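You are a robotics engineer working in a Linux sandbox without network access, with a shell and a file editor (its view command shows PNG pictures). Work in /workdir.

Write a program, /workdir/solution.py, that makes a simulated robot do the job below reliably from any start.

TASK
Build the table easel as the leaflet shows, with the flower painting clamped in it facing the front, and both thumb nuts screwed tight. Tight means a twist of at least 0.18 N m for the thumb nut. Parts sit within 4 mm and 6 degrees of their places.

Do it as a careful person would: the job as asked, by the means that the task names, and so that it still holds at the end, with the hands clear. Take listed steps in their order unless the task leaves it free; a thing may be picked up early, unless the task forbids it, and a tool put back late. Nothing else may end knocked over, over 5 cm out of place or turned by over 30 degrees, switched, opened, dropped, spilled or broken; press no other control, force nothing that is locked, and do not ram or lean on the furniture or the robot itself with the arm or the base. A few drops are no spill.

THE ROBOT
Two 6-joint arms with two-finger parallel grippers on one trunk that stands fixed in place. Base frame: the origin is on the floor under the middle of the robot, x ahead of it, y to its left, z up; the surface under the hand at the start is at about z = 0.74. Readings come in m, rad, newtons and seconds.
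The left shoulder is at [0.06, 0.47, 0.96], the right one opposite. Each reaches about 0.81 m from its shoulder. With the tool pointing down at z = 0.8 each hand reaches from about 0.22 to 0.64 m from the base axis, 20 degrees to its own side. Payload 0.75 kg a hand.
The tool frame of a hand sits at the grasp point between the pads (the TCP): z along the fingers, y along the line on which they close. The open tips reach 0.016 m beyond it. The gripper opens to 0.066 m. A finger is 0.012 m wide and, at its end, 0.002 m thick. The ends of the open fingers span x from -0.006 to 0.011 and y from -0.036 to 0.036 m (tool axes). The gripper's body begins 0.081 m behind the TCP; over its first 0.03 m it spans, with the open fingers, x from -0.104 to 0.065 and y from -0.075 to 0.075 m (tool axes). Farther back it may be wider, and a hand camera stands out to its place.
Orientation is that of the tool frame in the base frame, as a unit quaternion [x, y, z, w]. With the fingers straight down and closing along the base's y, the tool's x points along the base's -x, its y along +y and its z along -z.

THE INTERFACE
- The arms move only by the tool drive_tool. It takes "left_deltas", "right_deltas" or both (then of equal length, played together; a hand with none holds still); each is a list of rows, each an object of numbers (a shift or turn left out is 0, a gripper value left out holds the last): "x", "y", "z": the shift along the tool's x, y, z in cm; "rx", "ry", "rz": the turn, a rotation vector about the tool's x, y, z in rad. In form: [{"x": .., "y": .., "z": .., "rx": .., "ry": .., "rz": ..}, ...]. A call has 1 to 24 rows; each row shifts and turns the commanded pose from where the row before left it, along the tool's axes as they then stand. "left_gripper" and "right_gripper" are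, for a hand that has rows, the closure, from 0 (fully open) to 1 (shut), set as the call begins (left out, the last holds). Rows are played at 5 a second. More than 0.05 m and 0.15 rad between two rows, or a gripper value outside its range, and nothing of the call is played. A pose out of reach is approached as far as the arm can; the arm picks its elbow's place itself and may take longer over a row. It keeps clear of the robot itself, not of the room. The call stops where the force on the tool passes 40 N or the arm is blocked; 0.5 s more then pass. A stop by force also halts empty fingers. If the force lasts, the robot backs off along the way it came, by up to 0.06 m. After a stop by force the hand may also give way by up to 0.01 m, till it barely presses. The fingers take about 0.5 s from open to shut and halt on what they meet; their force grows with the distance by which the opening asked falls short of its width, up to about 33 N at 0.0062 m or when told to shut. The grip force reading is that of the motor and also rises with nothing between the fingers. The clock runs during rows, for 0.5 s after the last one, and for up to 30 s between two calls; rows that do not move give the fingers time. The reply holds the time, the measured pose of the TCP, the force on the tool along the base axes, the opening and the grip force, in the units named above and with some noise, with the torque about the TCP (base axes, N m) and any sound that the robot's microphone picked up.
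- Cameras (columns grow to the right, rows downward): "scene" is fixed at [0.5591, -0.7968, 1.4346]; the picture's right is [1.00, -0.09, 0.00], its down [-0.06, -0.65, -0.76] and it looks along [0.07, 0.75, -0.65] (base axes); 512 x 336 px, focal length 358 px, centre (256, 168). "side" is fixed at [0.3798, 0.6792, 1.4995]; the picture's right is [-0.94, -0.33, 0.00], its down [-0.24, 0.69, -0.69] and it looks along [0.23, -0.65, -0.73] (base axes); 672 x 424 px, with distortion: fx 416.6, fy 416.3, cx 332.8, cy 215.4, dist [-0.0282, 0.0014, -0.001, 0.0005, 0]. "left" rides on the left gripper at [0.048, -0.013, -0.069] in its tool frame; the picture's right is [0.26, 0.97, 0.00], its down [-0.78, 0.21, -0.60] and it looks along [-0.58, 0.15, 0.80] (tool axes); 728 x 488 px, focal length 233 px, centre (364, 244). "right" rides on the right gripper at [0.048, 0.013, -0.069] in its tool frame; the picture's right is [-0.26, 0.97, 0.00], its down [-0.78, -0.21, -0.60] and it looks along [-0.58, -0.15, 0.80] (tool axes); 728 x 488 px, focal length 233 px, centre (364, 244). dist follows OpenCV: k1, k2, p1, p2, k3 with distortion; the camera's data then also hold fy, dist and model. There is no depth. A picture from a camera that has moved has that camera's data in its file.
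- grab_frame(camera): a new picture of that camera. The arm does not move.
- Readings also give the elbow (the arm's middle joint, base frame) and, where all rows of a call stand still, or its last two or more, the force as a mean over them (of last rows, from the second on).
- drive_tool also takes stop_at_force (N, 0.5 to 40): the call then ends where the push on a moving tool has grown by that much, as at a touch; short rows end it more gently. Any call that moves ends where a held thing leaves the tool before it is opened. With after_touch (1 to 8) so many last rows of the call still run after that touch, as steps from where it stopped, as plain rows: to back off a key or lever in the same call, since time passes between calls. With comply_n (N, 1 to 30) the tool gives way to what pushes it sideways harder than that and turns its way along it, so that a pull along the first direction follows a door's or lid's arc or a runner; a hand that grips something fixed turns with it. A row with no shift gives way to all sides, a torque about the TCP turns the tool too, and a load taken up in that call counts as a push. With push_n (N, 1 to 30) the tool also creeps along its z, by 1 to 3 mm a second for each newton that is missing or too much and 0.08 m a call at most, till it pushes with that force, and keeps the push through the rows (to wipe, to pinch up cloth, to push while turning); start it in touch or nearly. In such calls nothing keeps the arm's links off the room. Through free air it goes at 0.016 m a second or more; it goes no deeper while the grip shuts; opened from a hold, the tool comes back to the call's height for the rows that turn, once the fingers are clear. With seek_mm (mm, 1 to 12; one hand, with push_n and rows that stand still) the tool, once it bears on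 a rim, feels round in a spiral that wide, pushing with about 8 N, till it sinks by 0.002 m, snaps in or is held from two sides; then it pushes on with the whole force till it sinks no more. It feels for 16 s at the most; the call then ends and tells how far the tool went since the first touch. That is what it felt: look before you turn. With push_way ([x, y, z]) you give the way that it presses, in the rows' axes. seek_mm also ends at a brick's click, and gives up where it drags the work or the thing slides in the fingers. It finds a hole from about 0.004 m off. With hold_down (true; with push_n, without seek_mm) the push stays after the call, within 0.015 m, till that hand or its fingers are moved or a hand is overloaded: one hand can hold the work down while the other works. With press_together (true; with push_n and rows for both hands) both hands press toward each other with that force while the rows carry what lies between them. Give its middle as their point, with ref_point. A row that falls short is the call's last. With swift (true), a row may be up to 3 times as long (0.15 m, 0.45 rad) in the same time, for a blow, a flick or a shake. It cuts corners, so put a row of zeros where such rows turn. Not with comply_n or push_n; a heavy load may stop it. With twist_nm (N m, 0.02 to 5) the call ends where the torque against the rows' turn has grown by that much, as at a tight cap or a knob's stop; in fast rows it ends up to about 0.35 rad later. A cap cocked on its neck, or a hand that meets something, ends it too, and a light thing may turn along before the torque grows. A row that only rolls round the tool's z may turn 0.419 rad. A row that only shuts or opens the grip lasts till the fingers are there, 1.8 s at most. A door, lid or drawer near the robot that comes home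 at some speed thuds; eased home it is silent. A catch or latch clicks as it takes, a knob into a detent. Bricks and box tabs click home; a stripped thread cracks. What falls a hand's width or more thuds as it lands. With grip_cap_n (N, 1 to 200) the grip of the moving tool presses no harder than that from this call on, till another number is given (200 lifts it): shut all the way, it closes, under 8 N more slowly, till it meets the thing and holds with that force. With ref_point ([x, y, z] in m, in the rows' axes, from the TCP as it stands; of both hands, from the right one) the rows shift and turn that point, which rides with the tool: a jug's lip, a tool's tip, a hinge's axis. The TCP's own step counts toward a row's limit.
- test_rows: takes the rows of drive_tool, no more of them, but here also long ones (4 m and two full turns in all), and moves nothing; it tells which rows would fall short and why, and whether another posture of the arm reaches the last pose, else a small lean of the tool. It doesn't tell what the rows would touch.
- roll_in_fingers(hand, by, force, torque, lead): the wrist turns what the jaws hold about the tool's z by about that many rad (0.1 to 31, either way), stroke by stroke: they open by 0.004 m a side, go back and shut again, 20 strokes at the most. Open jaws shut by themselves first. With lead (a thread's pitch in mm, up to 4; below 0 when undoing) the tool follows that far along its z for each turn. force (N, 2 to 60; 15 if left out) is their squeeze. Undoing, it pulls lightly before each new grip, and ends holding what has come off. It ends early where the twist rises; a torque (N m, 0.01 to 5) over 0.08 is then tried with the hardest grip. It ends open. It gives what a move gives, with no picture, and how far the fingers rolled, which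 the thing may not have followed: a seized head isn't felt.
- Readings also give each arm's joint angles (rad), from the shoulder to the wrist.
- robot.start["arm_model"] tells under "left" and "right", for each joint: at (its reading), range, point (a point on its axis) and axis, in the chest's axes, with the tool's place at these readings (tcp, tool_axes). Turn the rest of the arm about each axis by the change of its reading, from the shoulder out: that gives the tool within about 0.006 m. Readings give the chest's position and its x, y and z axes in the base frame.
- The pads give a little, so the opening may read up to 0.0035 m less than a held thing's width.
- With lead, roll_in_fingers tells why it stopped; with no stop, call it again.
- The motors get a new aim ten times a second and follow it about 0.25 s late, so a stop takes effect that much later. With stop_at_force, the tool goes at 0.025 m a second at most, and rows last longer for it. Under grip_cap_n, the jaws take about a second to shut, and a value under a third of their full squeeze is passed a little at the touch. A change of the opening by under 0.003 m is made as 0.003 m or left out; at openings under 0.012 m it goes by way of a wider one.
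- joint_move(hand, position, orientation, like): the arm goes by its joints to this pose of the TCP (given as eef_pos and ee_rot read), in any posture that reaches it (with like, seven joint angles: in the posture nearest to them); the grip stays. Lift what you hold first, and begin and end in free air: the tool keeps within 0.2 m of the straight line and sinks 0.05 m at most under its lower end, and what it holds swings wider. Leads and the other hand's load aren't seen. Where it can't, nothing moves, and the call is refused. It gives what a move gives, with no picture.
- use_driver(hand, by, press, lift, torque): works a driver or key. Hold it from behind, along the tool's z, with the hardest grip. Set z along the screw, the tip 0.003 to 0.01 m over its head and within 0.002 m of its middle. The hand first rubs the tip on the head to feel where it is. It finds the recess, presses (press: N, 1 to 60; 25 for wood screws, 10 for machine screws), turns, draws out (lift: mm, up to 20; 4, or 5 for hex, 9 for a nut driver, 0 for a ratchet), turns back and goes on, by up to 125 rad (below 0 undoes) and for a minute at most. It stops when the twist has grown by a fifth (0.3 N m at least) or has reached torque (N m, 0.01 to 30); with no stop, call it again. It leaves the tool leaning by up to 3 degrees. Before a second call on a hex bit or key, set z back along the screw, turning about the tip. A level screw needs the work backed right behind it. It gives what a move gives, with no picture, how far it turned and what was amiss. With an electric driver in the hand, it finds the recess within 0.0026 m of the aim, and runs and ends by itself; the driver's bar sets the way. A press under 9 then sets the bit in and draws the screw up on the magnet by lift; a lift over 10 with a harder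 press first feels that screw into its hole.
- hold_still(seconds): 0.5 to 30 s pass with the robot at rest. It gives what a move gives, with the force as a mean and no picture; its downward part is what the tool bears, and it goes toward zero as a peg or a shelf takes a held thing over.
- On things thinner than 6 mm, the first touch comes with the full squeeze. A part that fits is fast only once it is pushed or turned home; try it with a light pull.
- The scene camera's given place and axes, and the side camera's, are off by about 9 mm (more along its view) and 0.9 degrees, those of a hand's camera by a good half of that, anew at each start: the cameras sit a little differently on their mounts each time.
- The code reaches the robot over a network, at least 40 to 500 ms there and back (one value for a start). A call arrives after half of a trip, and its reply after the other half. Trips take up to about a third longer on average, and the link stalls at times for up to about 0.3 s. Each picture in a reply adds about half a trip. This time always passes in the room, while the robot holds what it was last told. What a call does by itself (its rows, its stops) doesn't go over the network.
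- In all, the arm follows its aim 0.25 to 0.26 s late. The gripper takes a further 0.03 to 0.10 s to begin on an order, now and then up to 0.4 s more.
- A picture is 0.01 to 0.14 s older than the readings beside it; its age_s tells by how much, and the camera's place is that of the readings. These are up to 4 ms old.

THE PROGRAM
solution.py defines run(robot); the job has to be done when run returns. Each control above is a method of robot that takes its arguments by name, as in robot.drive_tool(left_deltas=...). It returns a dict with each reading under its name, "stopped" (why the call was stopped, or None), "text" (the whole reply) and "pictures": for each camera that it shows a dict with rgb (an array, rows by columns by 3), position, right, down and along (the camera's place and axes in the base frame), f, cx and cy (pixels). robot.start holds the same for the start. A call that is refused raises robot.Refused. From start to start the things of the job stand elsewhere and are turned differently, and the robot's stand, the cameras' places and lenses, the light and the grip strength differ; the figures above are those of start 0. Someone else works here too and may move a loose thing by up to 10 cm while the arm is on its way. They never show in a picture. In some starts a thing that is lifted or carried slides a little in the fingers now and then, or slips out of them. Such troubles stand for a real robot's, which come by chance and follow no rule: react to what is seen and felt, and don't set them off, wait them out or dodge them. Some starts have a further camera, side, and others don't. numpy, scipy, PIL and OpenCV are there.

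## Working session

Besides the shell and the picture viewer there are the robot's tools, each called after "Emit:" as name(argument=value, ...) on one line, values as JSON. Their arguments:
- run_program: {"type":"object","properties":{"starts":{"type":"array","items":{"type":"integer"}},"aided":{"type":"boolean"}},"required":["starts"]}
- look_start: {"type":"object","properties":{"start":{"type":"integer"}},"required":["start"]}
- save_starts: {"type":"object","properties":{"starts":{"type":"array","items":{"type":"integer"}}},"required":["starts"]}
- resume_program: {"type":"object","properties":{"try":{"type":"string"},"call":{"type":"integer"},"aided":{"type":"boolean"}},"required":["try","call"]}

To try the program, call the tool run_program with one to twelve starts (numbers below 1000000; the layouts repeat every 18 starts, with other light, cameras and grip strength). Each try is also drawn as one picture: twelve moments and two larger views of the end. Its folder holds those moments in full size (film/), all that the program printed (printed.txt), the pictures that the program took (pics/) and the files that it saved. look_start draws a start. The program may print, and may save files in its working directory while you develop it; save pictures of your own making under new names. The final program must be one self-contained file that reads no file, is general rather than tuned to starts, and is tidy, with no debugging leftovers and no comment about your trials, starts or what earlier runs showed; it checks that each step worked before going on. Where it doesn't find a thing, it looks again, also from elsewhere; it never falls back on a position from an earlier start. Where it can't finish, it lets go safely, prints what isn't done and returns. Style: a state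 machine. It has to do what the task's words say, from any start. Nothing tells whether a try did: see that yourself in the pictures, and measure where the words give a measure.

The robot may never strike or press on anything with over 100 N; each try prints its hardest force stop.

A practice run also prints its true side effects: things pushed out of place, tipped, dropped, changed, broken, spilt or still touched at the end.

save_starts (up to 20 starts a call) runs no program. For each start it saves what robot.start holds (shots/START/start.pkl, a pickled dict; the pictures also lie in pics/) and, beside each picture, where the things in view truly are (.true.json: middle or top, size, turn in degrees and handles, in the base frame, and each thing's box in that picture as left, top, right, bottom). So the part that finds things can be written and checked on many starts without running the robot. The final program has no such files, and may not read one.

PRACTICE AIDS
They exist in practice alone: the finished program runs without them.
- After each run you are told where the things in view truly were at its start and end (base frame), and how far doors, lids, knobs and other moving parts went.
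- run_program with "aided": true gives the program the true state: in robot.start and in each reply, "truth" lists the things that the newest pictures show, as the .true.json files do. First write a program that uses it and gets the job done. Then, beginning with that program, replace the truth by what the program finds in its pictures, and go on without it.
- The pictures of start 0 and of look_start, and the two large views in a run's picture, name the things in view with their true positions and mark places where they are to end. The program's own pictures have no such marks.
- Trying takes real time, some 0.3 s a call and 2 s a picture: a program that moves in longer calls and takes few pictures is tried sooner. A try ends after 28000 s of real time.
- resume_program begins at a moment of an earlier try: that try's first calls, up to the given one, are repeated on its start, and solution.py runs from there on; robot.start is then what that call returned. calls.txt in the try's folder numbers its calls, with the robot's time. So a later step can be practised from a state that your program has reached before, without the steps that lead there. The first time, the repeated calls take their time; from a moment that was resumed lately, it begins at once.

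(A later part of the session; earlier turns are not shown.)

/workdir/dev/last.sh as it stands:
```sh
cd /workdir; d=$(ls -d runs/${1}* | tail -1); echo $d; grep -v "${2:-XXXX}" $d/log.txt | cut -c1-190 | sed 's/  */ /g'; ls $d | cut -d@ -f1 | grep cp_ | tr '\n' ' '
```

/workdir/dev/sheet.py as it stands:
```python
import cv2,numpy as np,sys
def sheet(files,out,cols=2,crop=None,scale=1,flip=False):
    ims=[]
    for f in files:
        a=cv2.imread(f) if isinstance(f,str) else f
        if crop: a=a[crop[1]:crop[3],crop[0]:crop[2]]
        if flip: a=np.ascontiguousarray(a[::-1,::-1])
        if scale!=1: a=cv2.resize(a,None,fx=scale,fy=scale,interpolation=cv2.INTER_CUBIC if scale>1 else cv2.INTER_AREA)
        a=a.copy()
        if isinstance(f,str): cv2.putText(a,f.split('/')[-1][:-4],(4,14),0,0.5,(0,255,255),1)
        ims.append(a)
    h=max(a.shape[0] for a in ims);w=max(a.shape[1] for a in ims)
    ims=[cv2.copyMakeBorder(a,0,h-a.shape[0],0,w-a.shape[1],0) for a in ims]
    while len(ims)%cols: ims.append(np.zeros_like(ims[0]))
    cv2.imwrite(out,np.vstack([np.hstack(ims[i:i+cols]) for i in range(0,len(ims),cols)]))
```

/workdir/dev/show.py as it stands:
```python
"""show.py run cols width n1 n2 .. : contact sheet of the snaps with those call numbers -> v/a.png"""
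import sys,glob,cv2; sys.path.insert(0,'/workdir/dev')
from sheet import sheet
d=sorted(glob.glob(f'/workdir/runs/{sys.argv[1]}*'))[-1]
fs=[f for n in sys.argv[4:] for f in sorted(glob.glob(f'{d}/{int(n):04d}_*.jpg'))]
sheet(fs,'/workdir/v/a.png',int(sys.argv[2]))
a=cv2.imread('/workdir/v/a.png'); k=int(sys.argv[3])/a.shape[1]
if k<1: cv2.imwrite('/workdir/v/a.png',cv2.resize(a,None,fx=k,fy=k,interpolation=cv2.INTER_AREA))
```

```bash
cd /workdir; dev/last.sh 038_start2 | head -90 | tail -72; dev/last.sh 038_start7 | grep -v "  in\| in " | head -60 | cut -c1-140
```

```text
runs/038_start2
[0] == survey0 t=0
[62] painted 0.21
[62] found ba93 pa91 up74 le97 cl98 up93 up94 he98 ra130 st78 st68 th95 th88
[62] == choose0 t=195
[62] == draw_base0 t=195
[62] drag left [ 0. 90.5 47.6 95.8 95.8 -47.3] [-40.4 1.9 0. 0. 0. 22. ]
[67] reach base 0.74 [ 0.2 -1.1 0.2] [-1.3 -0.7 -0.8 -0.2 0.3 -0.1]
[71] reach base 0.67 [ 0. -0.3 0.2] [ 0.2 0.2 0.1 0.7 0. -0.4]
[78] at grasp [ 0.2 0.6 -0.1 0.2 0.1 -0.1]
[79] shut 39.8 32.0
[80] dragged [-23. 8.1 0.1 -0.2 -0.4 17.6]
[81] dragged [-30.6 10.3 0.3 -0.5 -0.5 22.3]
[82] dragged [-33.8 10.8 0.4 -0.5 -0.4 24. ]
[83] dragged [-34.8 10.7 0.9 -0.7 -0.5 24.6]
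[84] dragged [-37.9 7.5 0.9 -0.8 -0.5 24.9]
[85] dragged [-39.9 2.3 0.9 -0.8 -0.4 24.6]
[86] dragged [-40.4 1.1 0.4 -0.7 -0.3 24.7]
[92] easel 0.94 [556.6 50.4 739.8 -0. -0.1 24.8] [ 0.5 1.9 -0.8 0.7 0.1 0.1]
[94] == choose0 t=291
[94] == spot0 t=291
[98] spot upright 0.9 [ 0.5 -0.3 -0.1] 0.06
[99] == choose0 t=300
[99] plan upright right 0.63 inf 0 [ 0. 0. 130.] [ 0.1 1. -0.1 1. -0.1 0. 0. -0.1 -1. ]
[99] == take0 t=300
[102] reach upright 0.96 [-0.3 2.9 -0.5] [ 0.2 2.6 -2.9 -0.3 0.9 -0.2]
[104] reach upright 0.95 [0.4 0.4 0. ] [-0. -0.2 0.3 0.2 0.2 -0. ]
[107] at grasp [-0.1 -0.3 0.5 -0.2 0.1 0.1]
[108] shut 20.9 32.1
[110] hold [0.92] 162 [-0.2 0.4 -0.1 0. 0. 0.2]
[111] == carry0 t=323
[112] glance 1 [0. 0. 0.]
[112] carry 0.21 1 [ 60.1 57.5 54.2 -107.4 37.2 -63.6]
[118] == align0 t=347
[120] see [ 0.8 0.8 60.2 -0.3 0.1 1.4] ba70/263 up73/323 20.9
[128] see [ 0. 0.2 48.9 0.3 -0.3 0.2] ba71/263 up73/342 20.9
[130] see [ 0.2 0.4 47.4 0.3 -0.4 0.3] ba69/260 up72/346 20.9
[136] see [-0.3 -0.2 51.9 0.1 0.3 0. ] ba70/261 up75/341 20.9
[137] == enter0 t=365
[138] in 49.1 [ 0.6 -1. 51.4 -0. -0.1 -0.2] [0.4 0.6 0.6]
[139] in 48.8 [-0.5 -0.5 47.5 -0.1 0.3 0. ] [-1.4 0.8 0.4]
[140] in 45.5 [-1.2 -0.1 44.2 -0.1 0.5 0. ] [-0.1 -0.5 -0.1]
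[141] in 42.2 [ 1.1 0.3 42.3 0.1 -0.4 0.2] [-3.6 -5.3 0.8]
[142] in 40.3 [ 0.1 -0.9 39.6 -0.4 0. 0.1] [-1.4 -3.4 0.8]
[143] in 37.6 [ 0.5 -0.6 38.7 -0.1 -0.2 0. ] [ 0.2 -0.8 1.5]
[144] in 34.7 [ 0.5 -0.7 37.6 0. -0.4 -0.2] [-2.4 -4.3 3. ]
[146] see [ 0. -0.4 37.1 -0. -0.2 -0.4] ba71/262 up76/324 20.9
[146] == insert0 t=375
[147] in 34.1 [ 0.4 -0.4 33.8 0.1 -0.2 0.2] [0.6 2.1 1.7]
[148] in 28.8 [ 0.1 -0.6 31.8 0.2 -0. -0. ] [-1.9 -4.8 1. ]
[149] in 24.8 [ 0.8 -0.1 27. -0. -0.2 -0.2] [-3.5 -4.3 1.4]
[150] in 21.0 [ 1.3 0. 26.9 -0.1 -0.4 -0.2] [-2.9 -5.4 5.3]
[151] in 18.9 [ 1.9 -0. 27. -0.1 -0.6 -0.3] [-2.8 -3.9 5. ]
[152] in 17.0 [ 3.2 0.2 26.7 -0. -0.9 -0.3] [-2.6 -4. 5.8]
[153] in 14.7 [ 3.4 0.1 26.6 -0.1 -0.9 -0.2] [-3. -5.4 7.1]
[154] in 14.6 [ 3.7 0.1 26.7 -0.1 -1. -0.2] [-4.3 -5.8 7.5]
[156] see [ 0. -0.5 26.8 -0.4 0.5 0. ] ba72/266 up80/348 20.9
[157] in 14.8 [ 3.4 -0.1 26.8 -0.2 -1.1 -0.3] [-1.2 -3. 4.6]
[158] TROUBLE the upright sticks 27 mm short of its place
[158] == recover0 t=389
[159] TROUBLE the base is not to be seen
[159] == recover0 t=392
[159] == set_down0 t=392
[159] TROUBLE there is no place to put the upright down
[159] == recover0 t=392
[159] == set_down0 t=392
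[159] TROUBLE there is no place to put the upright down
[159] END recover setbacks 4 t=392 cpu 31
cp_0062_choose0 cp_0094_choose0 cp_0099_choose0 cp_0111_carry0 cp_0137_enter0 cp_0158_recover0 cp_0159_recover0 cp_0159_set_down0 runs/038_start7
[0] == survey0 t=0
[58] painted 0.21
[58] found ba91 pa96 up70 le93 cl98 up89 up94 he99 ra132 st80 st0 th96 th77
[58] == choose0 t=174
[58] == seek0 t=174
[62] seek stop pin [ 305. -205. 760.] ba91 pa96 up70 le93 cl98 up89 up94 he99 ra132 st80 st0 th96 th77
[63] == choose0 t=210
[63] == seek0 t=210
[68] seek stop pin [320. 342.5 760. ] ba91 pa96 up70 le93 cl98 up89 up94 he99 ra132 st80 st0 th96 th77
[69] == choose0 t=229
[69] == seek0 t=229
[74] seek stop pin [ 460. -370. 760.] ba91 pa96 up70 le93 cl98 up89 up94 he99 ra132 st80 st0 th96 th77
[75] == choose0 t=251
[75] == seek0 t=251
[81] seek stop pin [597.5 512.5 760. ] ba91 pa96 up70 le93 cl98 up89 up94 he99 ra132 st80 st0 th96 th77
[82] == choose0 t=273
[82] == seek0 t=273
[87] seek stop pin [ 250. -445. 760.] ba91 pa96 up70 le93 cl98 up89 up94 he99 ra132 st80 st0 th96 th77
[88] == choose0 t=296
[88] == seek0 t=296
[94] seek stop pin [250. 532.5 760. ] ba91 pa96 up70 le93 cl98 up89 up94 he99 ra132 st80 st0 th96 th77
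[95] == choose0 t=321
[95] == seek0 t=321
[101] seek stop pin [672.5 407.5 760. ] ba91 pa96 up70 le93 cl98 up89 up94 he99 ra132 st80 st0 th96 th77
[102] == choose0 t=346
[102] == seek0 t=346
[108] seek stop pin [250. 337.5 760. ] ba91 pa96 up70 le93 cl98 up89 up94 he99 ra132 st80 st0 th96 th77
[109] == choose0 t=373
[109] == seek0 t=373
[115] seek stop pin [ 670. -102.5 760. ] ba91 pa96 up70 le93 cl98 up89 up94 he99 ra132 st80 st61 th96 th77
[116] == choose0 t=396
[116] == draw_base0 t=396
[116] drag left [ 0. -31.2 48.9 105.7 105.7 -35.9] [-5.4 13.9 0. 0. 0. 22. ]
[122] reach base 0.99 [-0.6 0.1 -0.9] [-0.9 1.3 -3.1 -0.1 0.3 -0.3]
[124] reach base 0.98 [ 0. -0.1 0.1] [-0.3 -0.8 -0.6 0. 0.1 -0.1]
[127] at grasp [ 0.2 -0. -0.2 0. -0.4 0.5]
[128] shut 39.8 23.8
[129] dragged [-7.3 5.2 -1.1 -0.3 -0.4 15.2]
[130] dragged [-7.7 12. -1.1 -0.1 -0.4 19.7]
[131] dragged [-7.5 13.3 -1.1 -0.2 -0.5 20.6]
[137] easel 0.83 [492.1 57.3 739.8 -0.1 -0. 18.8] [ 1.1 -0.2 0.9 0.2 0.5 -1.5]
[139] == choose0 t=456
[139] == spot0 t=456
[143] spot upright 0.93 [ 0.5 -0.9 -0.1] 0.27
[144] == choose0 t=465
[144] == spot0 t=465
[148] spot upright 0.96 [-0.3 -0.2 0.6] 0.31
[149] == choose0 t=475
[149] plan upright right 0.29 inf 0 [ 0. 0. 130.] [-0. 1. -0.1 1. 0. 0. 0. -0.1 -1. ]
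[149] == take0 t=475
[153] reach upright 0.8 [ 0.9 4.3 -1.8] [ 0.6 4.2 -3.9 -1. -0.2 -0.3]
[155] reach upright 0.91 [-0.4 -0.2 -0.4] [-0.7 0.5 -0.3 0. -0.8 -0.2]
[156] at grasp [-0.5 -0.1 0.6 0.1 0.2 0.1]
[157] shut 21.1 24.3
[159] hold [0.98] 154 [ 0. 0.2 0.3 -0.7 0.2 0.2]
[160] == carry0 t=495
[161] glance 1 [0. 0. 0.]
[161] carry 0.1 1 [ 67.3 56. 56.9 -100.4 48.4 -66.2]
[167] == align0 t=520
```

```bash
cd /workdir && grep -A22 "STATE insert0" runs/027_start2/log.txt | cut -c1-120 | sed 's/  */ /g'; grep -n "43.5\|7.5\b" src_old1/f_parts.py | head; dev/last.sh 038_start4 | grep -A14 "== insert0" | cut -c1-100; python dev/show.py 038_start2 1 1300 155 156
```

```text
[132] == STATE insert0
[133] in 36.0 [ 0.3 -0.6 35.9 -0.2 0.1 0.1] [-2.8 -5. 0.2]
[134] in 32.9 [ 0.5 -0.4 33.2 0.1 0. -0.1] [0. 0.4 1.1]
[135] in 30.2 [-0.1 -0.8 27. -0.1 0.3 0. ] [-1.4 -3.6 2. ]
[136] in 24.0 [-0.1 -0.5 21.1 -0. 0.3 0. ] [-1.5 -2.4 1.4]
[137] in 18.1 [-0.2 -0.5 16.4 -0. 0.3 0. ] [-2. -1.9 0.8]
[138] in 13.4 [ 0.1 -0.5 11.6 -0.1 0.2 -0. ] [-0.9 -3. 1.9]
[139] in 8.6 [-0.3 -0.6 8. -0.1 0.2 -0. ] [-1.2 -2.4 2.4]
[140] in 5.0 [ 0.1 -0.3 4.5 -0.2 0.2 -0.1] [-4.8 -5.8 2. ]
[141] in 1.5 [ 1.2 -0.1 3.2 -0. -0. 0. ] [1. 1. 0.8]
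[142] in -1.8 [ 1.3 0.3 0.8 0.1 -0.1 0.2] [0.6 0. 1.1]
[143] in -3.5 [ 1.7 0.1 0.2 0.1 -0.2 0.2] [-0.1 -0.5 2.8]
[146] see [-0. -0.6 1.5 -0.4 0.5 0.4] ba78/266 up82/214 20.9
[147] == STATE release0
[151] see [ 0. -0.1 0. 0.1 0.1 0.4] ba82/305 up83/255 29.0
[155] == STATE choose1
[155] plan upright right 0.5 [ 0. 0. 130.] [-0. -0.8 -0.6 -1. 0.1 -0. 0.1 0.6 -0.8]
[155] == STATE take1
[159] reach upright 0.98 [-0.4 -0.9 0.7] [-2.1 -1.1 -0.3 0.2 0.4 -0.1]
[161] reach upright 0.92 [-0.4 -0.4 0.4] [-0. -1.2 0.2 -0.1 -0.7 -0.4]
[162] at grasp [-0.2 0. 0.6 -0.1 -0.1 0.1]
[163] shut 20.9 32.1
[165] hold 0.93 134 [-0.2 -0.2 0.4 0.6 -0.2 -0.3]
17:UPRIGHT = Shape([stack([(0, 5.2, 9.2), (3, 7, 11), (225.3, 7, 11), (232, 3.6, 7.5)]),
23:PAINTING = Shape([box((-7.5, 7.5), (-85, 85), (0, 120), WHITE)])
32:                   + [box((x - 4, x + 4), (y - 8, y + 8), (8, 26)) for x in (92.5, 117.5) for y in (-60, 60)])
75:        self.uprights = [Part('upright', UPRIGHT, WOOD, [ON_FRONT, ON_SIDE], holds, spins(2), Fit(43.5, 43.5, 5, 1.6, 12)) for _ in range(2)]
78:        holds = grips([(-7.5, y, 14) for y in (-92, -84, 0, 84, 92)], X, 51, lambda p: abs(p[1]) / 50)
83:        holds = grips([(-7.5, y, 11) for y in range(-75, 76, 15)], X, 51, lambda p: abs(p[1]) / 50)
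142:            return self.base.T @ pose(np.array([0, side * SPAN, 7.5]) * MM + Z * out)
150:            return self.between_uprights(87.5 + high) @ pose(X * back * MM, about(1, -2.5 * DEG * ramp(high, 0, 8)))
[128] == insert0 t=347
[129] in 32.6 [ 0.6 -1. 32.7 -0.6 -0.2 -0.3] [-2.2 -3.7 3.2]
[130] in 27.7 [ 0.7 -0.9 29.2 -0.1 -0.1 -0.1] [ 0. -0.5 0.4]
[131] in 23.2 [ 1. -0.9 27.2 -0.2 -0.1 -0.1] [-4.3 -7.2 2.7]
[132] in 19.2 [ 2.6 -0.7 27.3 -0.2 -0.8 -0. ] [-1.7 -2.1 4. ]
[133] in 17.3 [ 3.6 -0.4 27.3 -0.1 -1.1 -0. ] [-2.5 -5.7 3.8]
[134] in 15.3 [ 3.9 -0.3 27.2 -0.1 -1.2 0.1] [-2.2 -6.1 5.6]
[135] in 15.2 [ 4.7 0. 27. 0. -1.3 -0.2] [-3.7 -8.1 6.5]
[137] see [ 0.1 -0.5 27.2 -0.3 0.6 0.2] ba73/278 up85/328 21.0
[138] in 15.2 [ 3.9 -0.5 27.3 -0.1 -1. -0. ] [-4.2 -7.4 6.3]
[139] TROUBLE the upright sticks 27 mm short of its place
[139] == recover0 t=358
[140] TROUBLE the base is not to be seen
[140] == recover0 t=361
[140] == set_down0 t=361
```

View /workdir/v/a.png

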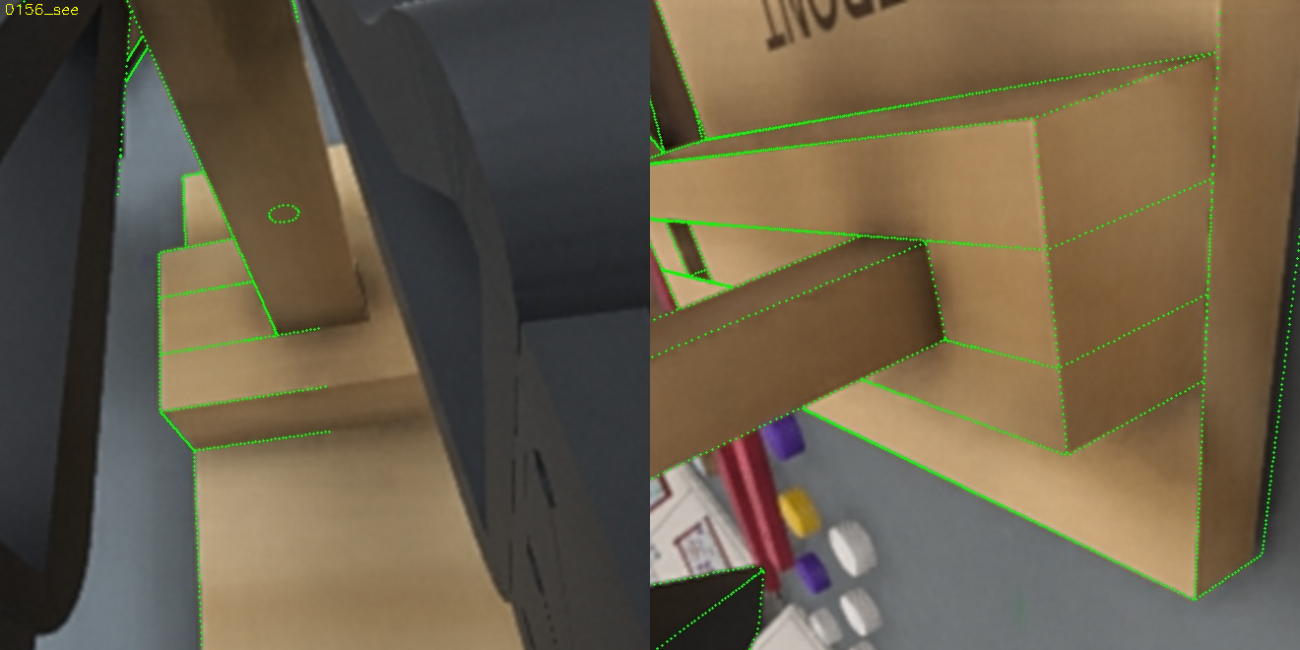

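```bash
cd /workdir && wc -l src/*.py dev/*.py && ls runs | tail -20
```

```text
    79 src/a_geom.py
   100 src/b_shapes.py
    68 src/c_kin.py
   194 src/d_vision.py
   305 src/e_arm.py
   183 src/f_parts.py
   275 src/g_search.py
   176 src/h_look.py
   172 src/i_plan.py
    97 src/j_hands.py
   262 src/k_place.py
   131 src/l_fasten.py
   222 src/m_job.py
    60 dev/ba.py
    42 dev/base0.py
    17 dev/draw.py
    25 dev/dry.py
    30 dev/e1.py
    30 dev/e2.py
    16 dev/e3.py
    16 dev/e4.py
    24 dev/e5.py
    12 dev/e6.py
    13 dev/e7.py
    91 dev/harness.py
    18 dev/ideal.py
    25 dev/kin.py
    18 dev/main.py
    19 dev/models.py
     9 dev/n1.py
    21 dev/n2.py
    16 dev/n3.py
    40 dev/off.py
    13 dev/plot.py
     6 dev/rd.py
    24 dev/s1.py
    11 dev/s10.py
    13 dev/s11.py
    16 dev/s12.py
    17 dev/s13.py
    20 dev/s14.py
    16 dev/s15.py
     5 dev/s2.py
    11 dev/s3.py
    16 dev/s4.py
    10 dev/s5.py
    27 dev/s6.py
    14 dev/s7.py
    27 dev/s8.py
    19 dev/s9.py
    15 dev/sheet.py
     8 dev/show.py
    10 dev/t1.py
    15 dev/t10.py
    24 dev/t11.py
    50 dev/t12.py
     8 dev/t13.py
    15 dev/t14.py
     3 dev/t15.py
    51 dev/t2.py
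    25 dev/t3.py
    25 dev/t4.py
    25 dev/t5.py
    12 dev/t6.py
    10 dev/t7.py
    17 dev/t8.py
     3 dev/t9.py
     9 dev/tools.py
    14 dev/x1.py
    48 dev/x2.py
    14 dev/x3.py
    18 dev/x4.py
  3490 total
029_start2
030_start2
031_start2
032_start2
033_start2
034_start2
035_start2
036_start2
037_start1
037_start11
037_start13
037_start16
037_start3
037_start4
037_start5
037_start6
037_start8
038_start2
038_start4
038_start7
```

```bash
cd /workdir && cat src/a_geom.py src/b_shapes.py
```

```text
from copy import copy
from functools import cached_property
from itertools import islice

import cv2
import numpy as np
from scipy.optimize import least_squares
from scipy.spatial import ConvexHull
from scipy.spatial.distance import cdist
from scipy.spatial.transform import Rotation

MM = 1e-3
DEG = np.pi / 180
X, Y, Z = np.eye(3)


# ---------------------------------------------------------------- geometry

def unit(v):
    v = np.asarray(v, float)
    return v / np.maximum(np.linalg.norm(v, axis=-1, keepdims=True), 1e-12)


def norm(v):
    return float(np.linalg.norm(v))


def rot(w):
    return cv2.Rodrigues(np.asarray(w, float))[0]


def rotvec(R):
    return Rotation.from_matrix(R).as_rotvec()


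def pose(p=(0, 0, 0), R=np.eye(3)):
    T = np.eye(4)
    T[:3, :3], T[:3, 3] = R, p
    return T


def turn(axis, angle):
    return pose(R=rot(np.asarray(axis, float) * angle))


def inv(T):
    return pose(-T[:3, :3].T @ T[:3, 3], T[:3, :3].T)


def tidy(T):
    """T without the rounding errors that long chains of products gather."""
    return pose(T[:3, 3], Rotation.from_matrix(T[:3, :3]).as_matrix())


def apply(T, points):
    return np.asarray(points, float) @ T[:3, :3].T + T[:3, 3]


def shifted(T, d):
    """T moved by d, given in the outer frame."""
    return pose(T[:3, 3] + d, T[:3, :3])


def nudged(T, d):
    """T moved by d[:3] and turned about its own origin by d[3:], in the outer frame."""
    return pose(T[:3, 3] + d[:3], rot(d[3:]) @ T[:3, :3])


def gap(A, B):
    """The nudge that takes B to A."""
    return np.r_[A[:3, 3] - B[:3, 3], rotvec(A[:3, :3] @ B[:3, :3].T)]


def heading(v):
    return float(np.arctan2(v[1], v[0]))


def wrap(a):
    return (a + np.pi) % (2 * np.pi) - np.pi


# ---------------------------------------------------------------- solids

WOOD, BOARD, TABLE, BLACK, RED, STEEL, HOLE, WHITE, KNOB, UNKNOWN = range(10)
COLOURS = np.array([[205, 162, 112], [80, 59, 45], [120, 120, 120], [40, 38, 36], [185, 50, 52], [140, 133, 128],
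                    [45, 31, 20], [260, 245, 235], [66, 64, 65], [140, 135, 130]], float)


class Solid:
    """A convex piece of one material, from its corners in mm."""

    def __init__(self, corners, material, lines=True):
        v = np.asarray(corners, float) * MM
        eq = ConvexHull(v).equations
        planes = eq[np.unique(np.round(eq, 5), axis=0, return_index=True)[1]]
        on = np.abs(v @ planes[:, :3].T + planes[:, 3]) < 1e-6
        self.corners, self.planes, self.material, self.edges = v, planes, material, []
        for a in range(len(v) if lines else 0):
            for b in range(a):
                both = np.flatnonzero(on[a] & on[b])
                if len(both) == 2:
                    self.edges.append((v[a], v[b], planes[both[0], :3], planes[both[1], :3]))


def box(x, y, z, material=WOOD):
    return Solid([(a, b, c) for a in x for b in y for c in z], material)


def stack(levels, material=WOOD):
    """A bar along z from rows of (z, half x, half y)."""
    return Solid([(a * hx, b * hy, z) for z, hx, hy in levels for a in (-1, 1) for b in (-1, 1)], material)


def rod(levels, material, at=(0, 0), axis=2, sides=20):
    """A round piece from rows of (place along the axis, radius)."""
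    a = np.arange(sides) * 2 * np.pi / sides
    rings = [np.c_[at[0] + r * np.cos(a), at[1] + r * np.sin(a), np.full(sides, h)] for h, r in levels]
    return Solid(np.roll(np.vstack(rings), axis + 1, axis=1), material)


class Shape:
    """A union of solids, with points along its edges."""

    def __init__(self, solids, step=1.0 * MM):
        self.solids = solids
        self.planes = np.vstack([s.planes for s in solids])
        sizes = [len(s.planes) for s in solids]
        self.first = np.cumsum([0] + sizes[:-1])
        self.owner = np.repeat(np.arange(len(solids)), sizes)
        self.material = np.array([s.material for s in solids])
        self.corners = np.vstack([s.corners for s in solids])
        self.low, self.high = self.corners.min(0), self.corners.max(0)
        self.edges = np.array([e for s in solids for e in s.edges]).reshape(-1, 4, 3)
        counts = np.ceil(np.linalg.norm(self.edges[:, 1] - self.edges[:, 0], axis=1) / step).astype(int)
        self.edge = np.repeat(np.arange(len(counts)), counts)
        self.share = np.concatenate([(np.arange(n) + 0.5) / n for n in counts] + [[]])
        e = self.edges[self.edge]
        self.points = e[:, 0] + self.share[:, None] * (e[:, 1] - e[:, 0])
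        self.steps = (e[:, 1] - e[:, 0]) / counts[self.edge, None]
        self.normals = e[:, 2:]
        self.smooth = np.sum(e[:, 2] * e[:, 3], axis=1) > 0.9
        self.hull = self.points[np.unique(np.round(self.points / (10 * MM)), axis=0, return_index=True)[1]]

    def cast(self, origin, rays):
        """For each ray: how far it goes, and the normal and material that it meets."""
        far, normal, material = np.full(len(rays), np.inf), np.zeros((len(rays), 3)), np.zeros(len(rays), int)
        safe = np.where(np.abs(rays) < 1e-9, 1e-9, rays)
        a, b = (self.low - origin) / safe, (self.high - origin) / safe
        near = np.flatnonzero(np.maximum(np.minimum(a, b).max(1), 0) <= np.maximum(a, b).min(1))
        if len(near):
            slope = rays[near] @ self.planes[:, :3].T
            slope[np.abs(slope) < 1e-9] = 1e-9
            t = -(self.planes[:, :3] @ origin + self.planes[:, 3]) / slope
            entering = np.where(slope < 0, t, -np.inf)
            enter = np.maximum.reduceat(entering, self.first, axis=1)
            leave = np.minimum.reduceat(np.where(slope > 0, t, np.inf), self.first, axis=1)
            enter[(enter > leave) | (enter < 0)] = np.inf
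            solid = enter.argmin(1)
            face = np.where(self.owner == solid[:, None], entering, -np.inf).argmax(1)
            far[near], normal[near], material[near] = enter.min(1), self.planes[face, :3], self.material[solid]
        return far, normal, material

    def distance(self, points):
        """A lower bound of each point's distance, below 0 inside."""
        d = points @ self.planes[:, :3].T + self.planes[:, 3]
        return np.maximum.reduceat(d, self.first, axis=1).min(1)


class Body:
    """A shape at a pose; T is None while nobody knows where it is."""

    def __init__(self, name, shape, T=None):
        self.name, self.shape, self.T = name, shape, T

    def middle(self):
        return apply(self.T, (self.shape.low + self.shape.high) / 2)

    def corners(self):
        return apply(self.T, self.shape.corners)
```

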